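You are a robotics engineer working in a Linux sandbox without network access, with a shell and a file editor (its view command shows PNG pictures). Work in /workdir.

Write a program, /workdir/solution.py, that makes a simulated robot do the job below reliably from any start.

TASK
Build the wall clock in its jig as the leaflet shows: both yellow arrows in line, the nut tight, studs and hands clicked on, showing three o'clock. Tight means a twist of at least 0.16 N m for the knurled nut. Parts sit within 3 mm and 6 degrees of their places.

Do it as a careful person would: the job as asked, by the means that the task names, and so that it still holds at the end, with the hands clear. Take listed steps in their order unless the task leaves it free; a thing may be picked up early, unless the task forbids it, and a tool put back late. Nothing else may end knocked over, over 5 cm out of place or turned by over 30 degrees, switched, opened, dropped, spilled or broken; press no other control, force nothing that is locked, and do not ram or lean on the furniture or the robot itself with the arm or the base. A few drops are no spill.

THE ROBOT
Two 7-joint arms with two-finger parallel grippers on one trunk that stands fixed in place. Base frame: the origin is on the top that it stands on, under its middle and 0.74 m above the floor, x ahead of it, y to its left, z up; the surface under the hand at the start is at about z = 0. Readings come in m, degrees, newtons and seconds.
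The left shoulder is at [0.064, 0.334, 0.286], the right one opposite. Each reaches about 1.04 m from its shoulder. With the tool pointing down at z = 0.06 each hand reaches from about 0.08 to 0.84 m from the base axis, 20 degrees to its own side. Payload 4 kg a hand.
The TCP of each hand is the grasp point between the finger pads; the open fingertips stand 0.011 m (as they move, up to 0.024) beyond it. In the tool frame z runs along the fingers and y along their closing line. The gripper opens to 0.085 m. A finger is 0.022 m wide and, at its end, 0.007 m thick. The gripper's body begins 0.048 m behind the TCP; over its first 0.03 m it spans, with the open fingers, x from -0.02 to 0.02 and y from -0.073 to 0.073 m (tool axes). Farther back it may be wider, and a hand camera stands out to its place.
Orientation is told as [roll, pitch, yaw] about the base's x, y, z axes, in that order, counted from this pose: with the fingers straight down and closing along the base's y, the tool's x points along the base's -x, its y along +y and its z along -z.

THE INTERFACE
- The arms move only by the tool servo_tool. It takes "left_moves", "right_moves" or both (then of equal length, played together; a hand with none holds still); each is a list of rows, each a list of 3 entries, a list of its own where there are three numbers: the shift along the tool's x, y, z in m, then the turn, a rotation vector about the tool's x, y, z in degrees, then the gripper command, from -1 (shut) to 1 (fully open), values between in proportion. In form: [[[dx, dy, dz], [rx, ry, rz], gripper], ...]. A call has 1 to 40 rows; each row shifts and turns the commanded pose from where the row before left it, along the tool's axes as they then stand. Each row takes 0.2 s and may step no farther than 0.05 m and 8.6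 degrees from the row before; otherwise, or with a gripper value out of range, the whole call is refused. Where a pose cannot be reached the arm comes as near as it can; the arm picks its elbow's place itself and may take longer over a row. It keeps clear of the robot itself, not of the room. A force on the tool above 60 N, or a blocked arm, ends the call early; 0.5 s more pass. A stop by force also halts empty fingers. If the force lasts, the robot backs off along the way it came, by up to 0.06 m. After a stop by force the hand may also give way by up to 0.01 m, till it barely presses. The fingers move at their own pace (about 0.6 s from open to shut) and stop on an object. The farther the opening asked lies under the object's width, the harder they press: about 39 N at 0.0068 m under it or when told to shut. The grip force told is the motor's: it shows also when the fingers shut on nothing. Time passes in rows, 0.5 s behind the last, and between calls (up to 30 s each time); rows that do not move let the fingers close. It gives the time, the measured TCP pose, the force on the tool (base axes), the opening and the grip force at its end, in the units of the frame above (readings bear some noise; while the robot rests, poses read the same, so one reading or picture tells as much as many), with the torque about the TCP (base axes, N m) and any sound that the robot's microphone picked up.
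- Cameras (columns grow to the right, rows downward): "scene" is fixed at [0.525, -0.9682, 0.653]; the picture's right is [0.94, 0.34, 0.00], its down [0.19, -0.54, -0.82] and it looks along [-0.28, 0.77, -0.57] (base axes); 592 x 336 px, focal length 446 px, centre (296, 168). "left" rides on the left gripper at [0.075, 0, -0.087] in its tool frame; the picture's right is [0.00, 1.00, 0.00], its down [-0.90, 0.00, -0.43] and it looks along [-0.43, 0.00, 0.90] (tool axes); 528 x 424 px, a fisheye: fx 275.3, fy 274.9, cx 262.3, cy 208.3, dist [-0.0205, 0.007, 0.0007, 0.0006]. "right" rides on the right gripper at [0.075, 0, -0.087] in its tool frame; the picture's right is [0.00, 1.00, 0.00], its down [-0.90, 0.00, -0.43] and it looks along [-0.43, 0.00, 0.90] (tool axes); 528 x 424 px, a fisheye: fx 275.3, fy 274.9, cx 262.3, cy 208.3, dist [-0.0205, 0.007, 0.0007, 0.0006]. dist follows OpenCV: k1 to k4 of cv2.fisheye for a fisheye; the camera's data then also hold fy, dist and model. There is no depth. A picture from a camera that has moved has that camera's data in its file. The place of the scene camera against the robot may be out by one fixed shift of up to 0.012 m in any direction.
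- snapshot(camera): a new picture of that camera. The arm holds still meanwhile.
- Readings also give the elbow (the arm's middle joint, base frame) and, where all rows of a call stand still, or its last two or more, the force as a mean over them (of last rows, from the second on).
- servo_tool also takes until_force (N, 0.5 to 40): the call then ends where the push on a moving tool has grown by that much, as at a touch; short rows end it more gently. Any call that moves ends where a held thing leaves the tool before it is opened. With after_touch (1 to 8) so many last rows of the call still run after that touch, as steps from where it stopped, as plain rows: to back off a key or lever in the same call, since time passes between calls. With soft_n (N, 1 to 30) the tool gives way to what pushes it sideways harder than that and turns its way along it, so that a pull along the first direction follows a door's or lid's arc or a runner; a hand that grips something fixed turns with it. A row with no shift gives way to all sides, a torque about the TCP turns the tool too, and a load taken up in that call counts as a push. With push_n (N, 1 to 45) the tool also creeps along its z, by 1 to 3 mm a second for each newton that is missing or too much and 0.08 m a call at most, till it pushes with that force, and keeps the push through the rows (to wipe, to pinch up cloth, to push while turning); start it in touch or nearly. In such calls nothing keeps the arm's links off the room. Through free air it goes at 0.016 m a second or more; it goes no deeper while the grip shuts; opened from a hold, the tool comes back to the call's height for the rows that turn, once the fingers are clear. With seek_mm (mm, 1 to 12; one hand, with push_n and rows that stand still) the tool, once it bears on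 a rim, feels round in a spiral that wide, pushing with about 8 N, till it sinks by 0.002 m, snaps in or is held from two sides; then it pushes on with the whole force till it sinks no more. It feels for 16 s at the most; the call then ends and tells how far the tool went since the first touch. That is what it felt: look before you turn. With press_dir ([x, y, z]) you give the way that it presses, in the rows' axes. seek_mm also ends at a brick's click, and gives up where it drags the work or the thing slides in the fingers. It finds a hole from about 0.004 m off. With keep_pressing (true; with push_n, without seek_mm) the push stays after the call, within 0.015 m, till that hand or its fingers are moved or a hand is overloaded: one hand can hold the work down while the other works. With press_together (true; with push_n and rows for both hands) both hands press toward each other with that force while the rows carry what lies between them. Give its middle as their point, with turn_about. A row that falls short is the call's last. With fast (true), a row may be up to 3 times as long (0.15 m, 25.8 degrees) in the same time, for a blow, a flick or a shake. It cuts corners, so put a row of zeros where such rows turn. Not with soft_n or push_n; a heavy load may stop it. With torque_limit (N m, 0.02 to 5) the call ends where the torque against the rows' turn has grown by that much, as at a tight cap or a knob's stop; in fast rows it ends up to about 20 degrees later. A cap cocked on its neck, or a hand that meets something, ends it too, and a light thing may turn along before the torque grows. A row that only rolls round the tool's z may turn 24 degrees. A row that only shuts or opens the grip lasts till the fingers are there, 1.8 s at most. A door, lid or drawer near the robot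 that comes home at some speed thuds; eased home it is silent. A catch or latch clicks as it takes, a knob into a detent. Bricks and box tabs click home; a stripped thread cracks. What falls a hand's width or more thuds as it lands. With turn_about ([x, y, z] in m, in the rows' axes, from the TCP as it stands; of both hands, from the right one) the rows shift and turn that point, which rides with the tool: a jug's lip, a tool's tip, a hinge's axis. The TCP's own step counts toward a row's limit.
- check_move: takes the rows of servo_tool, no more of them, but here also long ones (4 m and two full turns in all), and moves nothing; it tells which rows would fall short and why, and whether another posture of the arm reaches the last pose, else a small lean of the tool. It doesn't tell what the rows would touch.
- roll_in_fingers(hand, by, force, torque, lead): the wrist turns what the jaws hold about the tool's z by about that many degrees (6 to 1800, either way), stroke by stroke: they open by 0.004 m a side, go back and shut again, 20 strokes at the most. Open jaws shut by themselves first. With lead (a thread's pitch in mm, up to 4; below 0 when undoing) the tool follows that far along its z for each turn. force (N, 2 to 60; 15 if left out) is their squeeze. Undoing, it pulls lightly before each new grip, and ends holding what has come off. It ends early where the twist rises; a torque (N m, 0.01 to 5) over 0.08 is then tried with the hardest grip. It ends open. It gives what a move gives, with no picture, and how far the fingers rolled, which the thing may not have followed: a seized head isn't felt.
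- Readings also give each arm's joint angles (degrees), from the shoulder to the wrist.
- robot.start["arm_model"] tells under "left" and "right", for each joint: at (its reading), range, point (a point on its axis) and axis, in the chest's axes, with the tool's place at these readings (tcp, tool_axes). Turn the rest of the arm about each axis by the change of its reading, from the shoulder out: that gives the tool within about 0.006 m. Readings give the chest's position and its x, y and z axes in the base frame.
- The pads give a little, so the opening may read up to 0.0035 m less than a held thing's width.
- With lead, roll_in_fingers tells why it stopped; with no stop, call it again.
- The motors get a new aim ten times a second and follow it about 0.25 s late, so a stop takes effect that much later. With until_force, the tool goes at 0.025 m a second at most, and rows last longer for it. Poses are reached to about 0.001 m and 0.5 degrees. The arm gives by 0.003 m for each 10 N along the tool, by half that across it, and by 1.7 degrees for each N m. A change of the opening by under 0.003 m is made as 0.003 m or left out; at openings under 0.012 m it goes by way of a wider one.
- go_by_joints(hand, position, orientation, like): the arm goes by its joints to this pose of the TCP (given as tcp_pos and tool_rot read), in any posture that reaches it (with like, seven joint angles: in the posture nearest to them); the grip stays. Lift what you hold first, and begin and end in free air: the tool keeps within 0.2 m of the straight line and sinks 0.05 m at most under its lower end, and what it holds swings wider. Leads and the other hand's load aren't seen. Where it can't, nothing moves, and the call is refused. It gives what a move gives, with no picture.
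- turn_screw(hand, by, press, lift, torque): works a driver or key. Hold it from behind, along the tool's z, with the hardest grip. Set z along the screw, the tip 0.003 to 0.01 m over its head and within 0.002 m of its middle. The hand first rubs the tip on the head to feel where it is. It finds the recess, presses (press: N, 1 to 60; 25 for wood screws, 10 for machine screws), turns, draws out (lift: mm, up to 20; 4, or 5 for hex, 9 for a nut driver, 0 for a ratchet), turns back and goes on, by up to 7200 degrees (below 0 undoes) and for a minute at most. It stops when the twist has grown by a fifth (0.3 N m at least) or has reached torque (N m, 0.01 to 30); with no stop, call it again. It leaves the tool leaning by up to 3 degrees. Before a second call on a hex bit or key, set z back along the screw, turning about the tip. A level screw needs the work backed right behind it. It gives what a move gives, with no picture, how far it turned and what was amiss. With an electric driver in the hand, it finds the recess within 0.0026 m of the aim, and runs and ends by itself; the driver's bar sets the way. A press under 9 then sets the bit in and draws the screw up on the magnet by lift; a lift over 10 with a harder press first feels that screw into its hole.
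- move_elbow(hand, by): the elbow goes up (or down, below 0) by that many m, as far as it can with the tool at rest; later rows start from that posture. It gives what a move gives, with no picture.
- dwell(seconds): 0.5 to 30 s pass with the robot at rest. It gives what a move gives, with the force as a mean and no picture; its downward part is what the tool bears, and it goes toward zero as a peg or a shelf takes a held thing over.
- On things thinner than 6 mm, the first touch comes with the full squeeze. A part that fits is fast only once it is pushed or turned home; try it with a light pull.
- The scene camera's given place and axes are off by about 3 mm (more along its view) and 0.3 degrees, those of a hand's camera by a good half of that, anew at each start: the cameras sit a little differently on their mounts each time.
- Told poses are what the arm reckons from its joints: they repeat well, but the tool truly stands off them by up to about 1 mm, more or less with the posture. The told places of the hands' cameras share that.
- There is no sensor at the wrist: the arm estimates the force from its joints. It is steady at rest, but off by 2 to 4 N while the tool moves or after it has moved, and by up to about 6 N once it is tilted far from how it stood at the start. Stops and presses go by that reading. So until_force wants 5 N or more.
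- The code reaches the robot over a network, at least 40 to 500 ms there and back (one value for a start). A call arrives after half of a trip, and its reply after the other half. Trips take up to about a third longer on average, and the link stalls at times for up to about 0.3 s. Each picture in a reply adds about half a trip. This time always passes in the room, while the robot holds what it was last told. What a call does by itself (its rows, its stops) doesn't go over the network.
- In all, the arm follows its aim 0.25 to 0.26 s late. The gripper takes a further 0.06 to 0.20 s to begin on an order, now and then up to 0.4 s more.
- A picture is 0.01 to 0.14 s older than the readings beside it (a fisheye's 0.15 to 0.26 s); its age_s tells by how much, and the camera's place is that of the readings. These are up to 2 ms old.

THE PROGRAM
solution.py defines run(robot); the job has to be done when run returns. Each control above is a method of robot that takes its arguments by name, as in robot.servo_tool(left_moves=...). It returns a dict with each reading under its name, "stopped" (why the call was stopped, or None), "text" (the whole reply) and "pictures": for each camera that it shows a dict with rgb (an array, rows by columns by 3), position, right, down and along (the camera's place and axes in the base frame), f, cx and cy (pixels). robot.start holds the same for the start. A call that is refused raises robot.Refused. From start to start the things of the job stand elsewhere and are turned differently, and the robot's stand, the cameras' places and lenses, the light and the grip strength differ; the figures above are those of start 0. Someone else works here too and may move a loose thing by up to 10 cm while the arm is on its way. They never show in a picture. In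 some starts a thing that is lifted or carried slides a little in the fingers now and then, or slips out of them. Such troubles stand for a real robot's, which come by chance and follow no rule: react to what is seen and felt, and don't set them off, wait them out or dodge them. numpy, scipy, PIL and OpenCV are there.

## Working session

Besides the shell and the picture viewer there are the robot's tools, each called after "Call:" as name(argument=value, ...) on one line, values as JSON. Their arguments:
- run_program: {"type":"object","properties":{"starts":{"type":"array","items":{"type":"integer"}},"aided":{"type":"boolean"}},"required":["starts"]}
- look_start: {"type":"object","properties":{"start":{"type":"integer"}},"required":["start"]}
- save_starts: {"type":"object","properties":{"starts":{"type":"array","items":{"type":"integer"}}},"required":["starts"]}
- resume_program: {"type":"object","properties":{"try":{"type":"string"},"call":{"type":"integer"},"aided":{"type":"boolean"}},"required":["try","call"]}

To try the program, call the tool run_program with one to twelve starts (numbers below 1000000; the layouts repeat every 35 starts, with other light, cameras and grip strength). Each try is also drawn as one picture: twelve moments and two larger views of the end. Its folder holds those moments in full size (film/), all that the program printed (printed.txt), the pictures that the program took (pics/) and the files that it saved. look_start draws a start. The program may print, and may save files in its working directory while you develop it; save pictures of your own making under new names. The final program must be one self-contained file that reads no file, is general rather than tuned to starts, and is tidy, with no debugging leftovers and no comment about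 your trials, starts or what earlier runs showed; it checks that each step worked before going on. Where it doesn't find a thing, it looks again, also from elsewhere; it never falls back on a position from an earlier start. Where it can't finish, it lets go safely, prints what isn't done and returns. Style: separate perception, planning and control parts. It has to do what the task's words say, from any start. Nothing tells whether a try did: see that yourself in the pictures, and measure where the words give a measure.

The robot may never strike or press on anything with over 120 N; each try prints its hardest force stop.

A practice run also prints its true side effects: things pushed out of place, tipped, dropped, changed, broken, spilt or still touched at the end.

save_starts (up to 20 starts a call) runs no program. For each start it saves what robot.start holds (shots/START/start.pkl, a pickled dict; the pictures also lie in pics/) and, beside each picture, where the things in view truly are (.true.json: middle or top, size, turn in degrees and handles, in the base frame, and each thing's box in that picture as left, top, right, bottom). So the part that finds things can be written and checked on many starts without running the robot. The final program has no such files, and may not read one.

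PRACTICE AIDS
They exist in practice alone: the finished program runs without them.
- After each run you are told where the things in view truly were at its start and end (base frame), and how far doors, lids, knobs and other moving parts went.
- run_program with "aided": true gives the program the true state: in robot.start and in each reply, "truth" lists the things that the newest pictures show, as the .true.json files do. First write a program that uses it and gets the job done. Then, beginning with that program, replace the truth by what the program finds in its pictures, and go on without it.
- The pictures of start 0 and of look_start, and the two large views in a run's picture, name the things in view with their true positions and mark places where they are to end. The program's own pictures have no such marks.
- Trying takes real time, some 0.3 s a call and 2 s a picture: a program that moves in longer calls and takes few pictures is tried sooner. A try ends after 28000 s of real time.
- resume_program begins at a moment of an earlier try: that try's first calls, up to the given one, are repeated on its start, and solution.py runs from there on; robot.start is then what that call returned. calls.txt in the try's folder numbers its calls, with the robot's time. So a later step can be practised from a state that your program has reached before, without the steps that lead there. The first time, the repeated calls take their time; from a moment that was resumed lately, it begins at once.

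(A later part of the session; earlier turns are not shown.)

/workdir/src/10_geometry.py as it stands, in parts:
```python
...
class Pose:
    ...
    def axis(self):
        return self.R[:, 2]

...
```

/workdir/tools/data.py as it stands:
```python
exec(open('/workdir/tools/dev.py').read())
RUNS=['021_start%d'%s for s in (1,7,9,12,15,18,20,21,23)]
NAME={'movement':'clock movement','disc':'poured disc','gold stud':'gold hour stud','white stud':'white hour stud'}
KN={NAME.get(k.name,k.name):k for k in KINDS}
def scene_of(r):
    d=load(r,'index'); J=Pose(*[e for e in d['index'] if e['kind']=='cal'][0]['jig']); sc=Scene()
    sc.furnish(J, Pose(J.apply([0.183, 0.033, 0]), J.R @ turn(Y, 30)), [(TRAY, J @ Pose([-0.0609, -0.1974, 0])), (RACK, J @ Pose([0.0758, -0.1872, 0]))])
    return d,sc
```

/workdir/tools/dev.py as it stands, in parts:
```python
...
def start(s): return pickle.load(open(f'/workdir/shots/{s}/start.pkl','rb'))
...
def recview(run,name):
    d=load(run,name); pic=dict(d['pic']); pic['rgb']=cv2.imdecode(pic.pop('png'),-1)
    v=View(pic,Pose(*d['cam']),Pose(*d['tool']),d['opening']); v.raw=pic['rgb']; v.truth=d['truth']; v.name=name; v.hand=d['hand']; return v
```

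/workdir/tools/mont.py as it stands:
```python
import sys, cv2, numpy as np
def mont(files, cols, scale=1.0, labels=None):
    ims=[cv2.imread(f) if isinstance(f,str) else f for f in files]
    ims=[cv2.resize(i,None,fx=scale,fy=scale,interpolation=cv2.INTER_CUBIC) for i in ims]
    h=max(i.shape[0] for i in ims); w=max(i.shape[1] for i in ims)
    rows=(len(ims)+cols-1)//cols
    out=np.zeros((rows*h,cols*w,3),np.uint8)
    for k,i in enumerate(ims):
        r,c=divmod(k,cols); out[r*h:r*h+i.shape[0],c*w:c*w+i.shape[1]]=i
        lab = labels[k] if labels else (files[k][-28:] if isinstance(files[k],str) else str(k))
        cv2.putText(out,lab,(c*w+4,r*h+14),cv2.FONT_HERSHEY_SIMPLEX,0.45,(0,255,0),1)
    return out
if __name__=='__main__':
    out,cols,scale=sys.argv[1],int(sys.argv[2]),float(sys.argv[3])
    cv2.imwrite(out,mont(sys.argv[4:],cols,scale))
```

View /workdir/v/a.png

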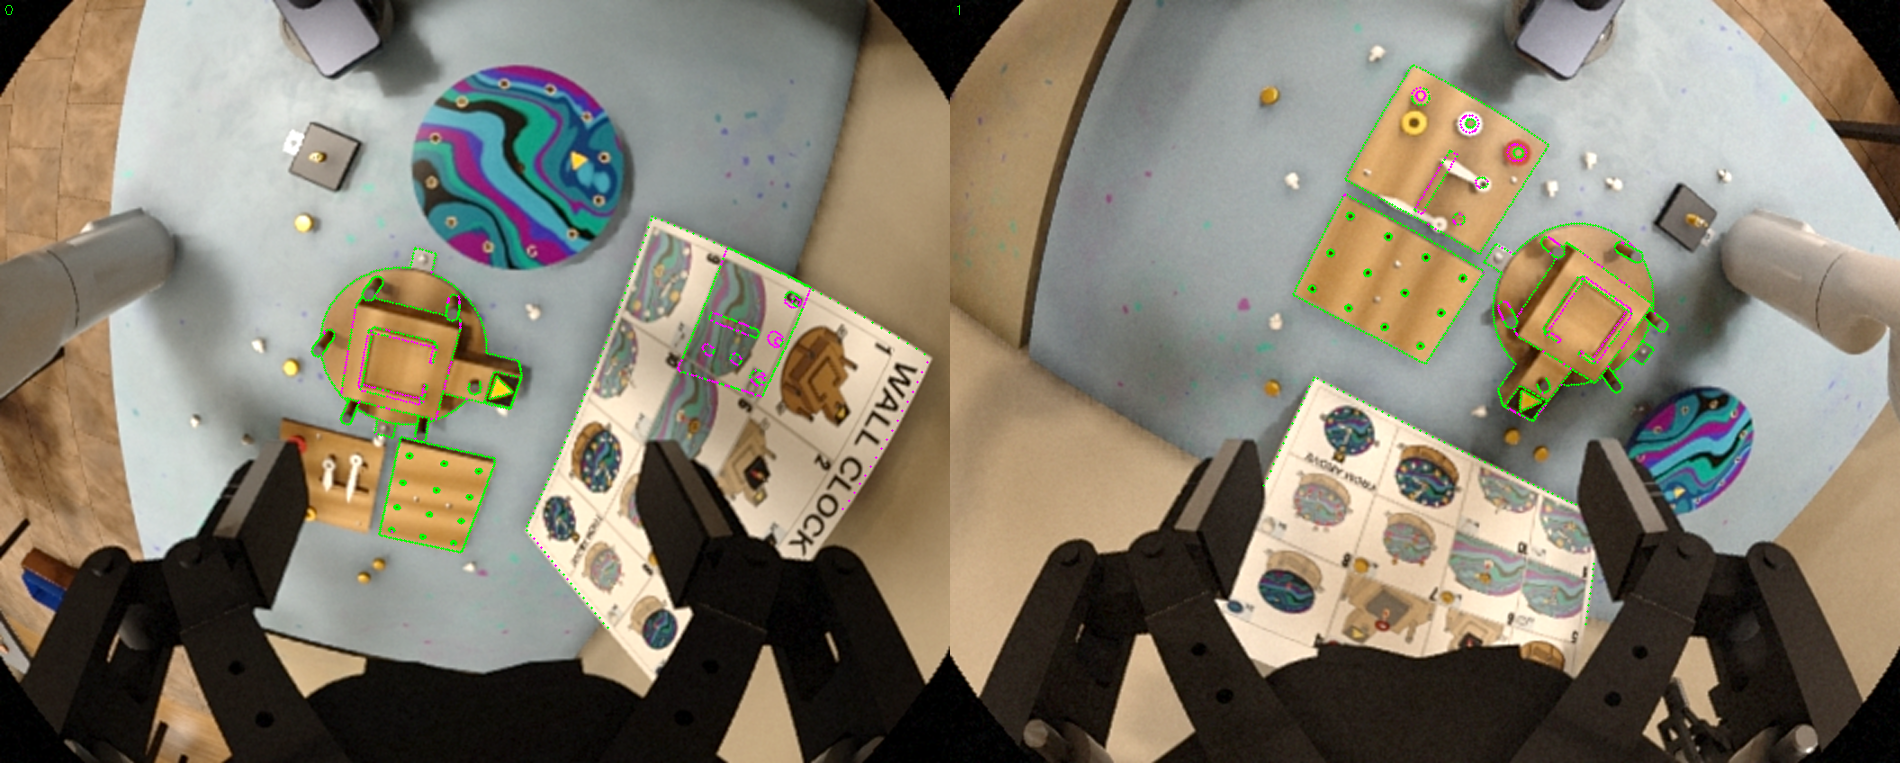

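```bash
cd /workdir
grep -h -E 'TRY|seat gap' runs/011*/log.txt runs/013*/log.txt runs/014*/log.txt | head -14; grep -h -E ' w=0.02[0-9]* g=[0-9]{1,2}\.' runs/011*/log.txt | sed -E 's/.*(w=\S+ g=\S+).*/\1/' | uniq | head -8; grep -h -A1 'seek_mm' runs/018*/log.txt runs/020*/log.txt | grep TEXT | sed -E 's/(left|right) joints allow[^|]*\|//g' | cut -c1-330; grep -h -A1 'roll_in' runs/016*/log.txt | tail -8 | sed -E 's/(left|right) joints allow[^|]*\|//g; s/p=.*q=\[[^]]*\]//' | cut -c1-300
```

```text
seat gap [ 0.26  0.4  -0.83]
TRY (0, 0, 0) washer at [ 0.47 -1.   66.9 ]
TRY (1, 0, 0) washer at [ 1.27 -0.16 74.28]
TRY (-1, 0, 0) washer at [-1.02 -0.25 74.37]
TRY (0, 1.5, 0) washer at [ 0.15  1.2  73.58]
TRY (1.5, 0) [ 1.57  0.23 60.33]
TRY (0, -1) [ 0.51 -0.89 59.97]
TRY (0, 0) [ 0.81 -0.05 51.9 ]
TRY (1.2, 0, 0) washer at [ 1.61 -0.06 68.54]
TRY (0, -0.7, 0) washer at [ 0.69 -0.68 69.03]
TRY (0, 0, 0) washer at [ 0.67 -0.02 69.52]
w=0.0261 g=11.5
w=0.0261 g=11.6
w=0.0261 g=11.0
w=0.0261 g=11.3
w=0.0261 g=11.2
w=0.0261 g=10.8
w=0.0261 g=11.4
w=0.0261 g=11.0
     TEXT  the right tool went since the first touch: [0.0001, -0.0001, -0.0056] | heard: snap | stopped in row 2 (right hand): it sank and bears again, or is held from two sides; the commanded pose is now the measured one
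     TEXT  the right tool went since the first touch: [-0.0022, 0.0004, -0.0011] | heard: snap | stopped in row 2 (right hand): it sank and bears again, or is held from two sides; the commanded pose is now the measured one
     TEXT  the right tool went since the first touch: [0.0002, -0.0016, -0.001] | heard: snap | stopped in row 2 (right hand): it sank and bears again, or is held from two sides; the commanded pose is now the measured one
  #19 roll_in_fingers {'by': 360, 'force': 15, 'torque': 0.25, 'lead': 1.0} t=472.5 r n=0  the twist at the wrist rose to the torque asked for
     TEXT fingers rolled: 188.0 | strokes: 4 | stopped: the twist at the wrist rose to the torque asked for
--
  #22 roll_in_fingers {'by': 180, 'force': 15, 'torque': 0.25, 'lead': 1.0} t=485.3 r n=0  the twist at the wrist rose to the torque asked for
     TEXT fingers rolled: 12.0 | strokes: 2 | stopped: the twist at the wrist rose to the torque asked for
--
  #25 roll_in_fingers {'by': 180, 'force': 15, 'torque': 0.5, 'lead': 1.0} t=507.4 r n=0  
     TEXT fingers rolled: 180.0 | strokes: 3
```

```bash
cd /workdir; ls; wc -l src/*; cat src/10_geometry.py src/20_models.py
```

```text
exp
pics
runs
shots
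solution.py
src
start0
tools
v
  252 src/10_geometry.py
  155 src/20_models.py
  173 src/30_camera.py
  181 src/40_finding.py
   43 src/50_scene.py
  247 src/60_kinematics.py
  123 src/70_control.py
  140 src/80_crew.py
 1314 total
"""Builds the wall clock in its jig, in the order of the leaflet.

Parts of the program:
  geometry    poses and convex solids
  models      shapes of the parts, the fixtures and the robot's hand
  perception  cameras, outline fitting, finding things in pictures
  planning    arm kinematics, clearance, choice of grasps and routes
  control     moving the arms and feeling for contact
  the job     the leaflet's steps, each one checked and repeated if need be
"""
import functools
import itertools

import cv2
import numpy as np
from scipy.optimize import least_squares
from scipy.spatial.transform import Rotation

MM = 0.001
X, Y, Z = np.eye(3)


# ======================================================================================
# Geometry
# ======================================================================================

def unit(v):
    v = np.asarray(v, float)
    return v / (np.linalg.norm(v, axis=-1, keepdims=True) + 1e-12)


def wrap(degrees):
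    return (degrees + 180.0) % 360.0 - 180.0


def heading(v):
    return float(np.degrees(np.arctan2(v[1], v[0])))


def direction(degrees):
    return np.array([np.cos(np.radians(degrees)), np.sin(np.radians(degrees)), 0.0])


def angle_between(a, b):
    return float(np.degrees(np.arccos(np.clip(unit(a) @ unit(b), -1.0, 1.0))))


def turn(axis, degrees):
    return Rotation.from_rotvec(unit(axis) * degrees, degrees=True).as_matrix()


def turn_vector(rotation):
    """Rotation vector in degrees."""
    return Rotation.from_matrix(rotation).as_rotvec(degrees=True)


def shortest_turn(a, b):
    """The smallest rotation that takes direction a to direction b."""
    axis = np.cross(unit(a), unit(b))
    if np.linalg.norm(axis) < 1e-9:
        axis = np.cross(a, X if abs(unit(a)[0]) < 0.9 else Y)
    return turn(axis, angle_between(a, b))


def orthonormal(matrix):
    u, _, vt = np.linalg.svd(matrix)
    return u @ vt


class Pose:
    """A rigid placement: position p and rotation R (its columns are the axes)."""

    def __init__(self, p=(0.0, 0.0, 0.0), R=None):
        self.p = np.array(p, float)
        self.R = np.eye(3) if R is None else np.array(R, float)

    @staticmethod
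    def level(p, yaw):
        return Pose(p, turn(Z, yaw))

    def __matmul__(self, other):
        return Pose(self.p + self.R @ other.p, self.R @ other.R)

    def inverse(self):
        return Pose(-self.R.T @ self.p, self.R.T)

    def apply(self, points):
        return np.asarray(points, float) @ self.R.T + self.p

    def local(self, points):
        return (np.asarray(points, float) - self.p) @ self.R

    def shifted(self, offset):
        return Pose(self.p + offset, self.R)

    def raised(self, height):
        return self.shifted(Z * height)

    def turned(self, rotation, about=None):
        about = self.p if about is None else about
        return Pose(about + rotation @ (self.p - about), rotation @ self.R)

    def nudged(self, move):
        """Shifted by the first three numbers (m) and turned by the last three (radians)."""
        return Pose(self.p + move[:3], Rotation.from_rotvec(move[3:]).as_matrix() @ self.R)

    def toward(self, other, share):
        """The pose that lies this share of the straight way to another."""
        swing = Rotation.from_rotvec(turn_vector(other.R @ self.R.T) * share, degrees=True)
        return Pose(self.p + (other.p - self.p) * share, swing.as_matrix() @ self.R)

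    def gap(self, other):
        """Distance (m) and angle (degrees) to another pose."""
        return (float(np.linalg.norm(other.p - self.p)),
                float(np.linalg.norm(turn_vector(other.R @ self.R.T))))

    @property
    def axis(self):
        return self.R[:, 2]

    @property
    def yaw(self):
        return heading(self.R[:, 0])

    @property
    def tilt(self):
        return angle_between(self.axis, Z)


class Prism:
    """A convex polygon (anticlockwise, in mm) drawn out from height low to high (mm)."""

    def __init__(self, corners, low, high, tone=None):
        self.corners = np.array(corners, float) * MM
        self.low, self.high, self.tone = low * MM, high * MM, tone
        self.sides = np.roll(self.corners, -1, 0) - self.corners
        self.normals = unit(self.sides[:, ::-1] * [1.0, -1.0])
        self.offsets = (self.normals * self.corners).sum(1)
        self.planes = np.vstack([np.c_[self.normals, np.zeros(len(self.normals))], Z, -Z])
        self.levels = np.r_[self.offsets, self.high, -self.low]

    def vertices(self):
        return np.vstack([np.c_[self.corners, np.full(len(self.corners), z)] for z in (self.low, self.high)])

    def distance(self, points):
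        """Distance of points from the surface, below zero inside."""
        side = (points[..., :2] @ self.normals.T - self.offsets).max(-1)
        cap = np.maximum(points[..., 2] - self.high, self.low - points[..., 2])
        return np.where((side > 0) & (cap > 0), np.hypot(side, cap), np.maximum(side, cap))

    def skin(self, spacing):
        """Points about so many mm apart on the surface of the bounding box."""
        low, high = self.vertices().min(0), self.vertices().max(0)
        ticks = [np.linspace(a, b, int((b - a) / MM / spacing) + 2) for a, b in zip(low, high)]
        grid = np.stack(np.meshgrid(*ticks), -1).reshape(-1, 3)
        return grid[((grid == low) | (grid == high)).any(1)]

    def crossing(self, eye, points, grow=0.0):
        """Where the lines from the eye through the points enter and leave (the points lie at 1)."""
        room = self.levels + grow - self.planes @ eye
        rate = (points - eye) @ self.planes.T
        at = room / np.where(np.abs(rate) < 1e-12, 1e-12, rate)
        return np.where(rate < 0, at, 0.0).max(1), np.where(rate >= 0, at, np.inf).min(1)


def box(x, y, z, tone=None):
    return Prism([(x[0], y[0]), (x[1], y[0]), (x[1], y[1]), (x[0], y[1])], z[0], z[1], tone)


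def circle(radius, centre=(0.0, 0.0), sides=24):
    angles = np.arange(sides) * 2 * np.pi / sides
    return np.c_[np.cos(angles), np.sin(angles)] * radius / np.cos(np.pi / sides) + centre


def cylinder(radius, z, centre=(0.0, 0.0), tone=None, sides=24):
    return Prism(circle(radius, centre, sides), z[0], z[1], tone)


def spaced_along(starts, ends, spacing):
    """Evenly spaced points on segments: the points, their tangents and their segments' numbers."""
    counts = np.maximum(1, np.round(np.linalg.norm(ends - starts, axis=1) / spacing)).astype(int)
    owner = np.repeat(np.arange(len(starts)), counts)
    share = (np.arange(counts.sum()) - np.repeat(np.cumsum(counts) - counts, counts) + 0.5) / counts[owner]
    return starts[owner] + (ends - starts)[owner] * share[:, None], unit(ends - starts)[owner], owner


class Shape:
    """Solids with flat marks (polygon in mm, height in mm, +1 or -1 for the side it faces) and holes for studs."""

    def __init__(self, solids, marks=(), holes=(), spacing=1.5, creases=False):
        self.solids, self.holes = list(solids), np.reshape(holes, (-1, 2)) * MM
        self.spacing, self.creases = spacing, creases
        marks = [*marks, *[(circle(3.3, hole, 16)[::-1], solids[0].high / MM, 1) for hole in holes]]
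        points, tangents, faces, owners = [], [], [], []

        def add(starts, ends, first, second, owner):
            spots, along, segment = spaced_along(starts, ends, spacing * MM)
            points.append(spots)
            tangents.append(along)
            faces.append(np.stack([first[segment], second[segment]], 1))
            owners.append(np.full(len(spots), owner))

        for number, solid in enumerate(self.solids):
            count = len(solid.corners)
            bottom, top = solid.vertices().reshape(2, count, 3)
            side, up = solid.planes[:count], np.tile(Z, (count, 1))
            add(top, np.roll(top, -1, 0), up, side, number)
            add(np.roll(bottom, -1, 0), bottom, -up, side, number)
            add(top, bottom, side, np.roll(side, 1, 0), number)
        for polygon, height, facing in marks:
            ring = np.c_[polygon, np.full(len(polygon), height)][::facing] * MM
            up = np.tile(Z * facing, (len(ring), 1))
            add(ring, np.roll(ring, -1, 0), up, -up, -1)
        self.points, self.tangents = np.vstack(points), np.vstack(tangents)
        self.faces, self.owners = np.vstack(faces), np.concatenate(owners)
        self.low, self.high = self.vertices().min(0), self.vertices().max(0)

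    def vertices(self):
        return np.vstack([solid.vertices() for solid in self.solids])

    def distance(self, points):
        return np.min([solid.distance(points) for solid in self.solids], 0)

    def in_hole(self, points):
        return (np.linalg.norm(points[:, None, :2] - self.holes, axis=2) < 5 * MM).any(1) & (points[:, 2] > 0)

    def hides(self, eye, points, grow=0.0):
        hidden = np.zeros(len(points), bool)
        for solid in self.solids:
            enter, leave = solid.crossing(eye, points, grow)
            hidden |= (enter < leave) & (enter < 1.0)
        return hidden

    def outline(self, pose, eye):
        """Edge points seen from the eye, with tangents that keep the shape or its better lit face on the left."""
        eye = pose.local(eye)
        first, second = (np.einsum("ijk,ik->ij", self.faces, eye - self.points) > 0).T
        seen = np.where(self.owners < 0, first, first != second)
        if self.creases:
            light = self.faces @ pose.R[2]
            crease = first & second & (np.abs(light[:, 0] - light[:, 1]) > 0.4) & (self.owners == 0)
            seen, first = seen | crease, np.where(crease, light[:, 0] > light[:, 1], first)
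        index = np.flatnonzero(seen)
        points, owners = self.points[index], self.owners[index]
        keep = np.ones(len(index), bool)
        tones = np.array([solid.tone for solid in self.solids] + [None], object)[owners]
        for number, solid in enumerate(self.solids):
            enter, leave = solid.crossing(eye, points, 0.05 * MM)
            alike = (tones == solid.tone) & (solid.tone is not None)
            keep &= ~((owners != number) & (enter < leave) & ((enter < 0.997) | alike))
        index = index[keep]
        return pose.apply(self.points[index]), self.tangents[index] @ pose.R.T * np.where(first[index], 1, -1)[:, None]


# ======================================================================================
# Models (sizes in mm; every shape has z up and x toward its arrow, hanger or tip)
# ======================================================================================

POCKET_FLOOR = 40.0
MOVEMENT_HEIGHT = 16.0
DISC_RADIUS, DISC_THICKNESS = 90.0, 14.0
HOUR_RING, ARROW_RING = 74.0, 55.0
PEG_RING = [80.1 * direction(angle)[:2] for angle in range(0, 360, 60)]
HOUR_SPOTS = {hour: HOUR_RING * direction(-30.0 * hour) for hour in range(1, 13)}
RACK_SPOTS = [(x, y) for x in (-42, 0, 42) for y in (-63, -21, 21, 63)]
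WASHER_PEGS = [(-40, 52), (-40, 0), (-40, -52)]
HAND_PEGS = [(3, 39), (45, 39)]

JIG = Shape([cylinder(90, (0, 5.2), sides=48), box((-51.5, 51.5), (-51.5, 51.5), (6, POCKET_FLOOR)),
             box((51, 124), (-19.7, 19.7), (0, 38.6)),
             *[box(x, y, (POCKET_FLOOR, 47)) for x, y in [
                 ((-34, -31), (-31, 31)), ((-31, 31), (-34, -31)), ((-31, 31), (31, 34)),
                 ((31, 34), (-31, -14)), ((31, 34), (14, 31))]],
             box((-11, 11), (89, 111), (0, 3)), box((-11, 11), (-111, -89), (0, 3)),
             *[cylinder(5.75, (6, 52), spot, sides=16) for spot in PEG_RING]],
            marks=[([(98.9, -13.8), (120.8, 0), (98.9, 13.8)], 39.3, 1),
                   ([(95.3, -18), (123.3, -18), (123.3, 18), (95.3, 18)], 39.1, 1)], spacing=3)
TRAY = Shape([box((-65, 65), (-75, 75), (0, 8)), box((-8, 58), (-2, 6), (8, 18)),
              *[cylinder(8, (8, 18), spot, sides=16) for spot in WASHER_PEGS],
              *[cylinder(4, (18, 24), spot, sides=12) for spot in WASHER_PEGS],
              *[cylinder(5, (8, 18), spot, sides=12) for spot in HAND_PEGS]], spacing=3)
RACK = Shape([box((-57, 57), (-78, 78), (0, 12))], holes=RACK_SPOTS, spacing=3)
PEDESTAL = Shape([cylinder(60, (0, 50))], spacing=10)
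LEAFLET = Shape([box((0, 1), (-202.5, 202.5), (22, 312))], spacing=8)
LEAFLET_LEAN = 30.0

# Room that the arms keep out of: the table, the leaflet's stand, and all behind it or far beside it.
TABLE = Shape([box((-2000, 2000), (-2000, 2000), (-100, 0))], spacing=5000)
LEAFLET_STAND = Shape([box((-3, 200), (-210, 210), (18, 320))], spacing=5000)
SURROUNDINGS = Shape([box((235, 900), (-2000, 2000), (0, 2000)), box((-2000, 2000), (735, 1500), (0, 2000))],
                     spacing=5000)
UNSEEN = Shape([box((200, 2000), (-2000, 2000), (0, 300))], spacing=5000)

MOVEMENT = Shape([Prism([(27.8, -26.3), (27.8, 26.3), (26.3, 27.8), (-26.3, 27.8), (-27.8, 26.3), (-27.8, -26.3),
                         (-26.3, -27.8), (26.3, -27.8)], 1.2, 15.2), box((28, 46), (-10, 10), (3, 4.5)),
                  cylinder(5, (MOVEMENT_HEIGHT, 35), sides=16), cylinder(3.1, (35, 43.5), sides=12),
                  cylinder(1.4, (43.5, 51), sides=8)])
DISC = Shape([cylinder(DISC_RADIUS, (0, DISC_THICKNESS), sides=72)], holes=[spot[:2] for spot in HOUR_SPOTS.values()],
             spacing=1.3)
RUBBER_WASHER = Shape([cylinder(13, (0, 2))], marks=[(circle(5.5)[::-1], 2, 1)])
STEEL_WASHER = Shape([cylinder(11.4, (0, 1.6))], marks=[(circle(5.3)[::-1], 1.6, 1)])
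NUT = Shape([cylinder(11.7, (0, 7))], marks=[(circle(4.8)[::-1], 7, 1)])
PIN = [cylinder(2.9, (-5, 0), tone="one", sides=12), cylinder(1.9, (-6.5, -5), tone="one", sides=8)]
GOLD_STUD = Shape([cylinder(8.8, (0, 9), tone="one"), *PIN], spacing=1)
WHITE_STUD = Shape([cylinder(5.9, (0, 9), tone="one"), *PIN], spacing=1, creases=True)


def clock_hand(length, shoulder, half_width):
    blade = [(5, -3.1), (shoulder, -half_width), (length, 0), (shoulder, half_width), (5, 3.1)]
    return Shape([cylinder(7, (0, 7), tone="one"), Prism(blade, 0, 1.5, "one")])


HOUR_HAND = clock_hand(47, 33, 5.6)
MINUTE_HAND = clock_hand(66, 46, 4.1)


class Kind:
    """A sort of part. Its tint tells how much a colour (log of r, g, b) is its own; None if that varies."""

    def __init__(self, name, shape, count, tint, spins=False, two_sided=False):
        self.name, self.shape, self.count, self.tint = name, shape, count, tint
        self.spins, self.two_sided = spins, two_sided
        self.middle = (shape.low + np.minimum(shape.high, [1.0, 1.0, MOVEMENT_HEIGHT * MM])) / 2
        self.radius = float(np.linalg.norm(shape.vertices() - self.middle, axis=1).max())

    def turn_between(self, pose, other):
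        """The angle between two poses, as far as it shows on such a part."""
        angle = angle_between(pose.axis, other.axis) if self.spins else pose.gap(other)[1]
        return min(angle, 180.0 - angle) if self.two_sided else angle


def whiteness(colour):
    return colour.min(-1)


def yellowness(colour):
    return 0.4 * (colour[..., 1] - colour[..., 2])


def redness(colour):
    return 0.4 * (colour[..., 0] - colour[..., 1])


MOVEMENT_KIND = Kind("movement", MOVEMENT, 1, None)
DISC_KIND = Kind("disc", DISC, 1, None)
RUBBER_KIND = Kind("rubber washer", RUBBER_WASHER, 1, redness, spins=True, two_sided=True)
STEEL_KIND = Kind("steel washer", STEEL_WASHER, 1, None, spins=True, two_sided=True)
NUT_KIND = Kind("knurled nut", NUT, 1, yellowness, spins=True, two_sided=True)
GOLD_KIND = Kind("gold stud", GOLD_STUD, 4, yellowness, spins=True)
WHITE_KIND = Kind("white stud", WHITE_STUD, 8, whiteness, spins=True)
HOUR_KIND = Kind("hour hand", HOUR_HAND, 1, whiteness)
MINUTE_KIND = Kind("minute hand", MINUTE_HAND, 1, whiteness)
KINDS = [DISC_KIND, MOVEMENT_KIND, MINUTE_KIND, HOUR_KIND, RUBBER_KIND, NUT_KIND, STEEL_KIND, GOLD_KIND, WHITE_KIND]

# The robot's hand, in its tool frame.
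DOWN = np.diag([-1.0, 1.0, -1.0])
FULL_OPENING = 0.085
PAD_HALF_WIDTH = 0.011
MOUNT = Pose([0.075, 0, -0.0873], orthonormal(np.array([[0, 1, 0], [-0.903, 0, -0.4297], [-0.4297, 0, 0.903]]).T))
FISHEYE_FIELD = 1.02
CLEAR_EDGE = 0.15


def fingertip(opening):
    """How far the fingertips stand beyond the TCP."""
    return float(np.interp(opening / MM, [0, 12, 20, 30, 45, 60, 72, 85], [23.8, 24.1, 24.0, 23.3, 21.5, 18.8, 15.4, 10.9])) * MM


def finger_solids(opening, inner=0.0, outer=0.0):
    """Pads and knuckles; the pads are grown toward each other and sideways by so many mm."""
    gap, tip = opening / 2 / MM, fingertip(opening) / MM
    solids = []
    for side in (-1, 1):
        for half_width, (near, far), z in [(11 + outer, (-inner, 7.5 + outer), (tip - 37.5, tip)),
                                           (16 + outer, (0, 18 + outer), (tip - 45, tip - 35)),
                                           (20 + outer, (-8, 32 + outer), (tip - 62, tip - 45))]:
            solids.append(box((-half_width, half_width), sorted([side * (gap + near), side * (gap + far)]), z))
    return solids


def palm_solids(opening, margin=0.0):
    half_span = max(66.0, opening / 2 / MM + 32)
    blocks = [((-20, 20), (-half_span, half_span), (-100, fingertip(opening) / MM - 62)),
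              ((-32, 32), (-40, 40), (-100, -70)), ((-42, 42), (-43, 43), (-170, -100)),
              ((40, 102), (-22, 22), (-122, -80)), ((-62, -35), (-28, 28), (-122, -85)),
              ((40, 86), (-46, 46), (-168, -138))]
    return [box(*[(low - margin, high + margin) for low, high in block]) for block in blocks]


def hand_outline(opening):
    """What of the own hand hides things from its camera."""
    palm = box((-22, 22), (-75, 75), (-100, fingertip(opening) / MM - 62))
    return Shape([*finger_solids(opening, 0.8, 1.0), palm], spacing=50)


def upright(points, radius):
    """A round bar between two points (m), as a shape with its pose."""
    low, high = np.array(points, float)
    length = np.linalg.norm(high - low) / MM
    return Shape([cylinder(radius, (0, length), sides=8)], spacing=500), Pose(low, shortest_turn(Z, high - low))


# What stands on the table as part of the robot's trunk: the mast and the arms' feet.
TRUNK = [(Shape([cylinder(49, (0, 42), sides=16), cylinder(28, (42, 90), sides=8),
                 box((-122, 72), (-32, 32), (88, 127))], spacing=500), Pose()),
         upright([(0.02, 0, 0.11), (-0.1, 0, 0.6)], 24),
         upright([(0.06, 0.33, 0), (0.06, 0.33, 0.2)], 52), upright([(0.06, -0.33, 0), (0.06, -0.33, 0.2)], 52)]
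```

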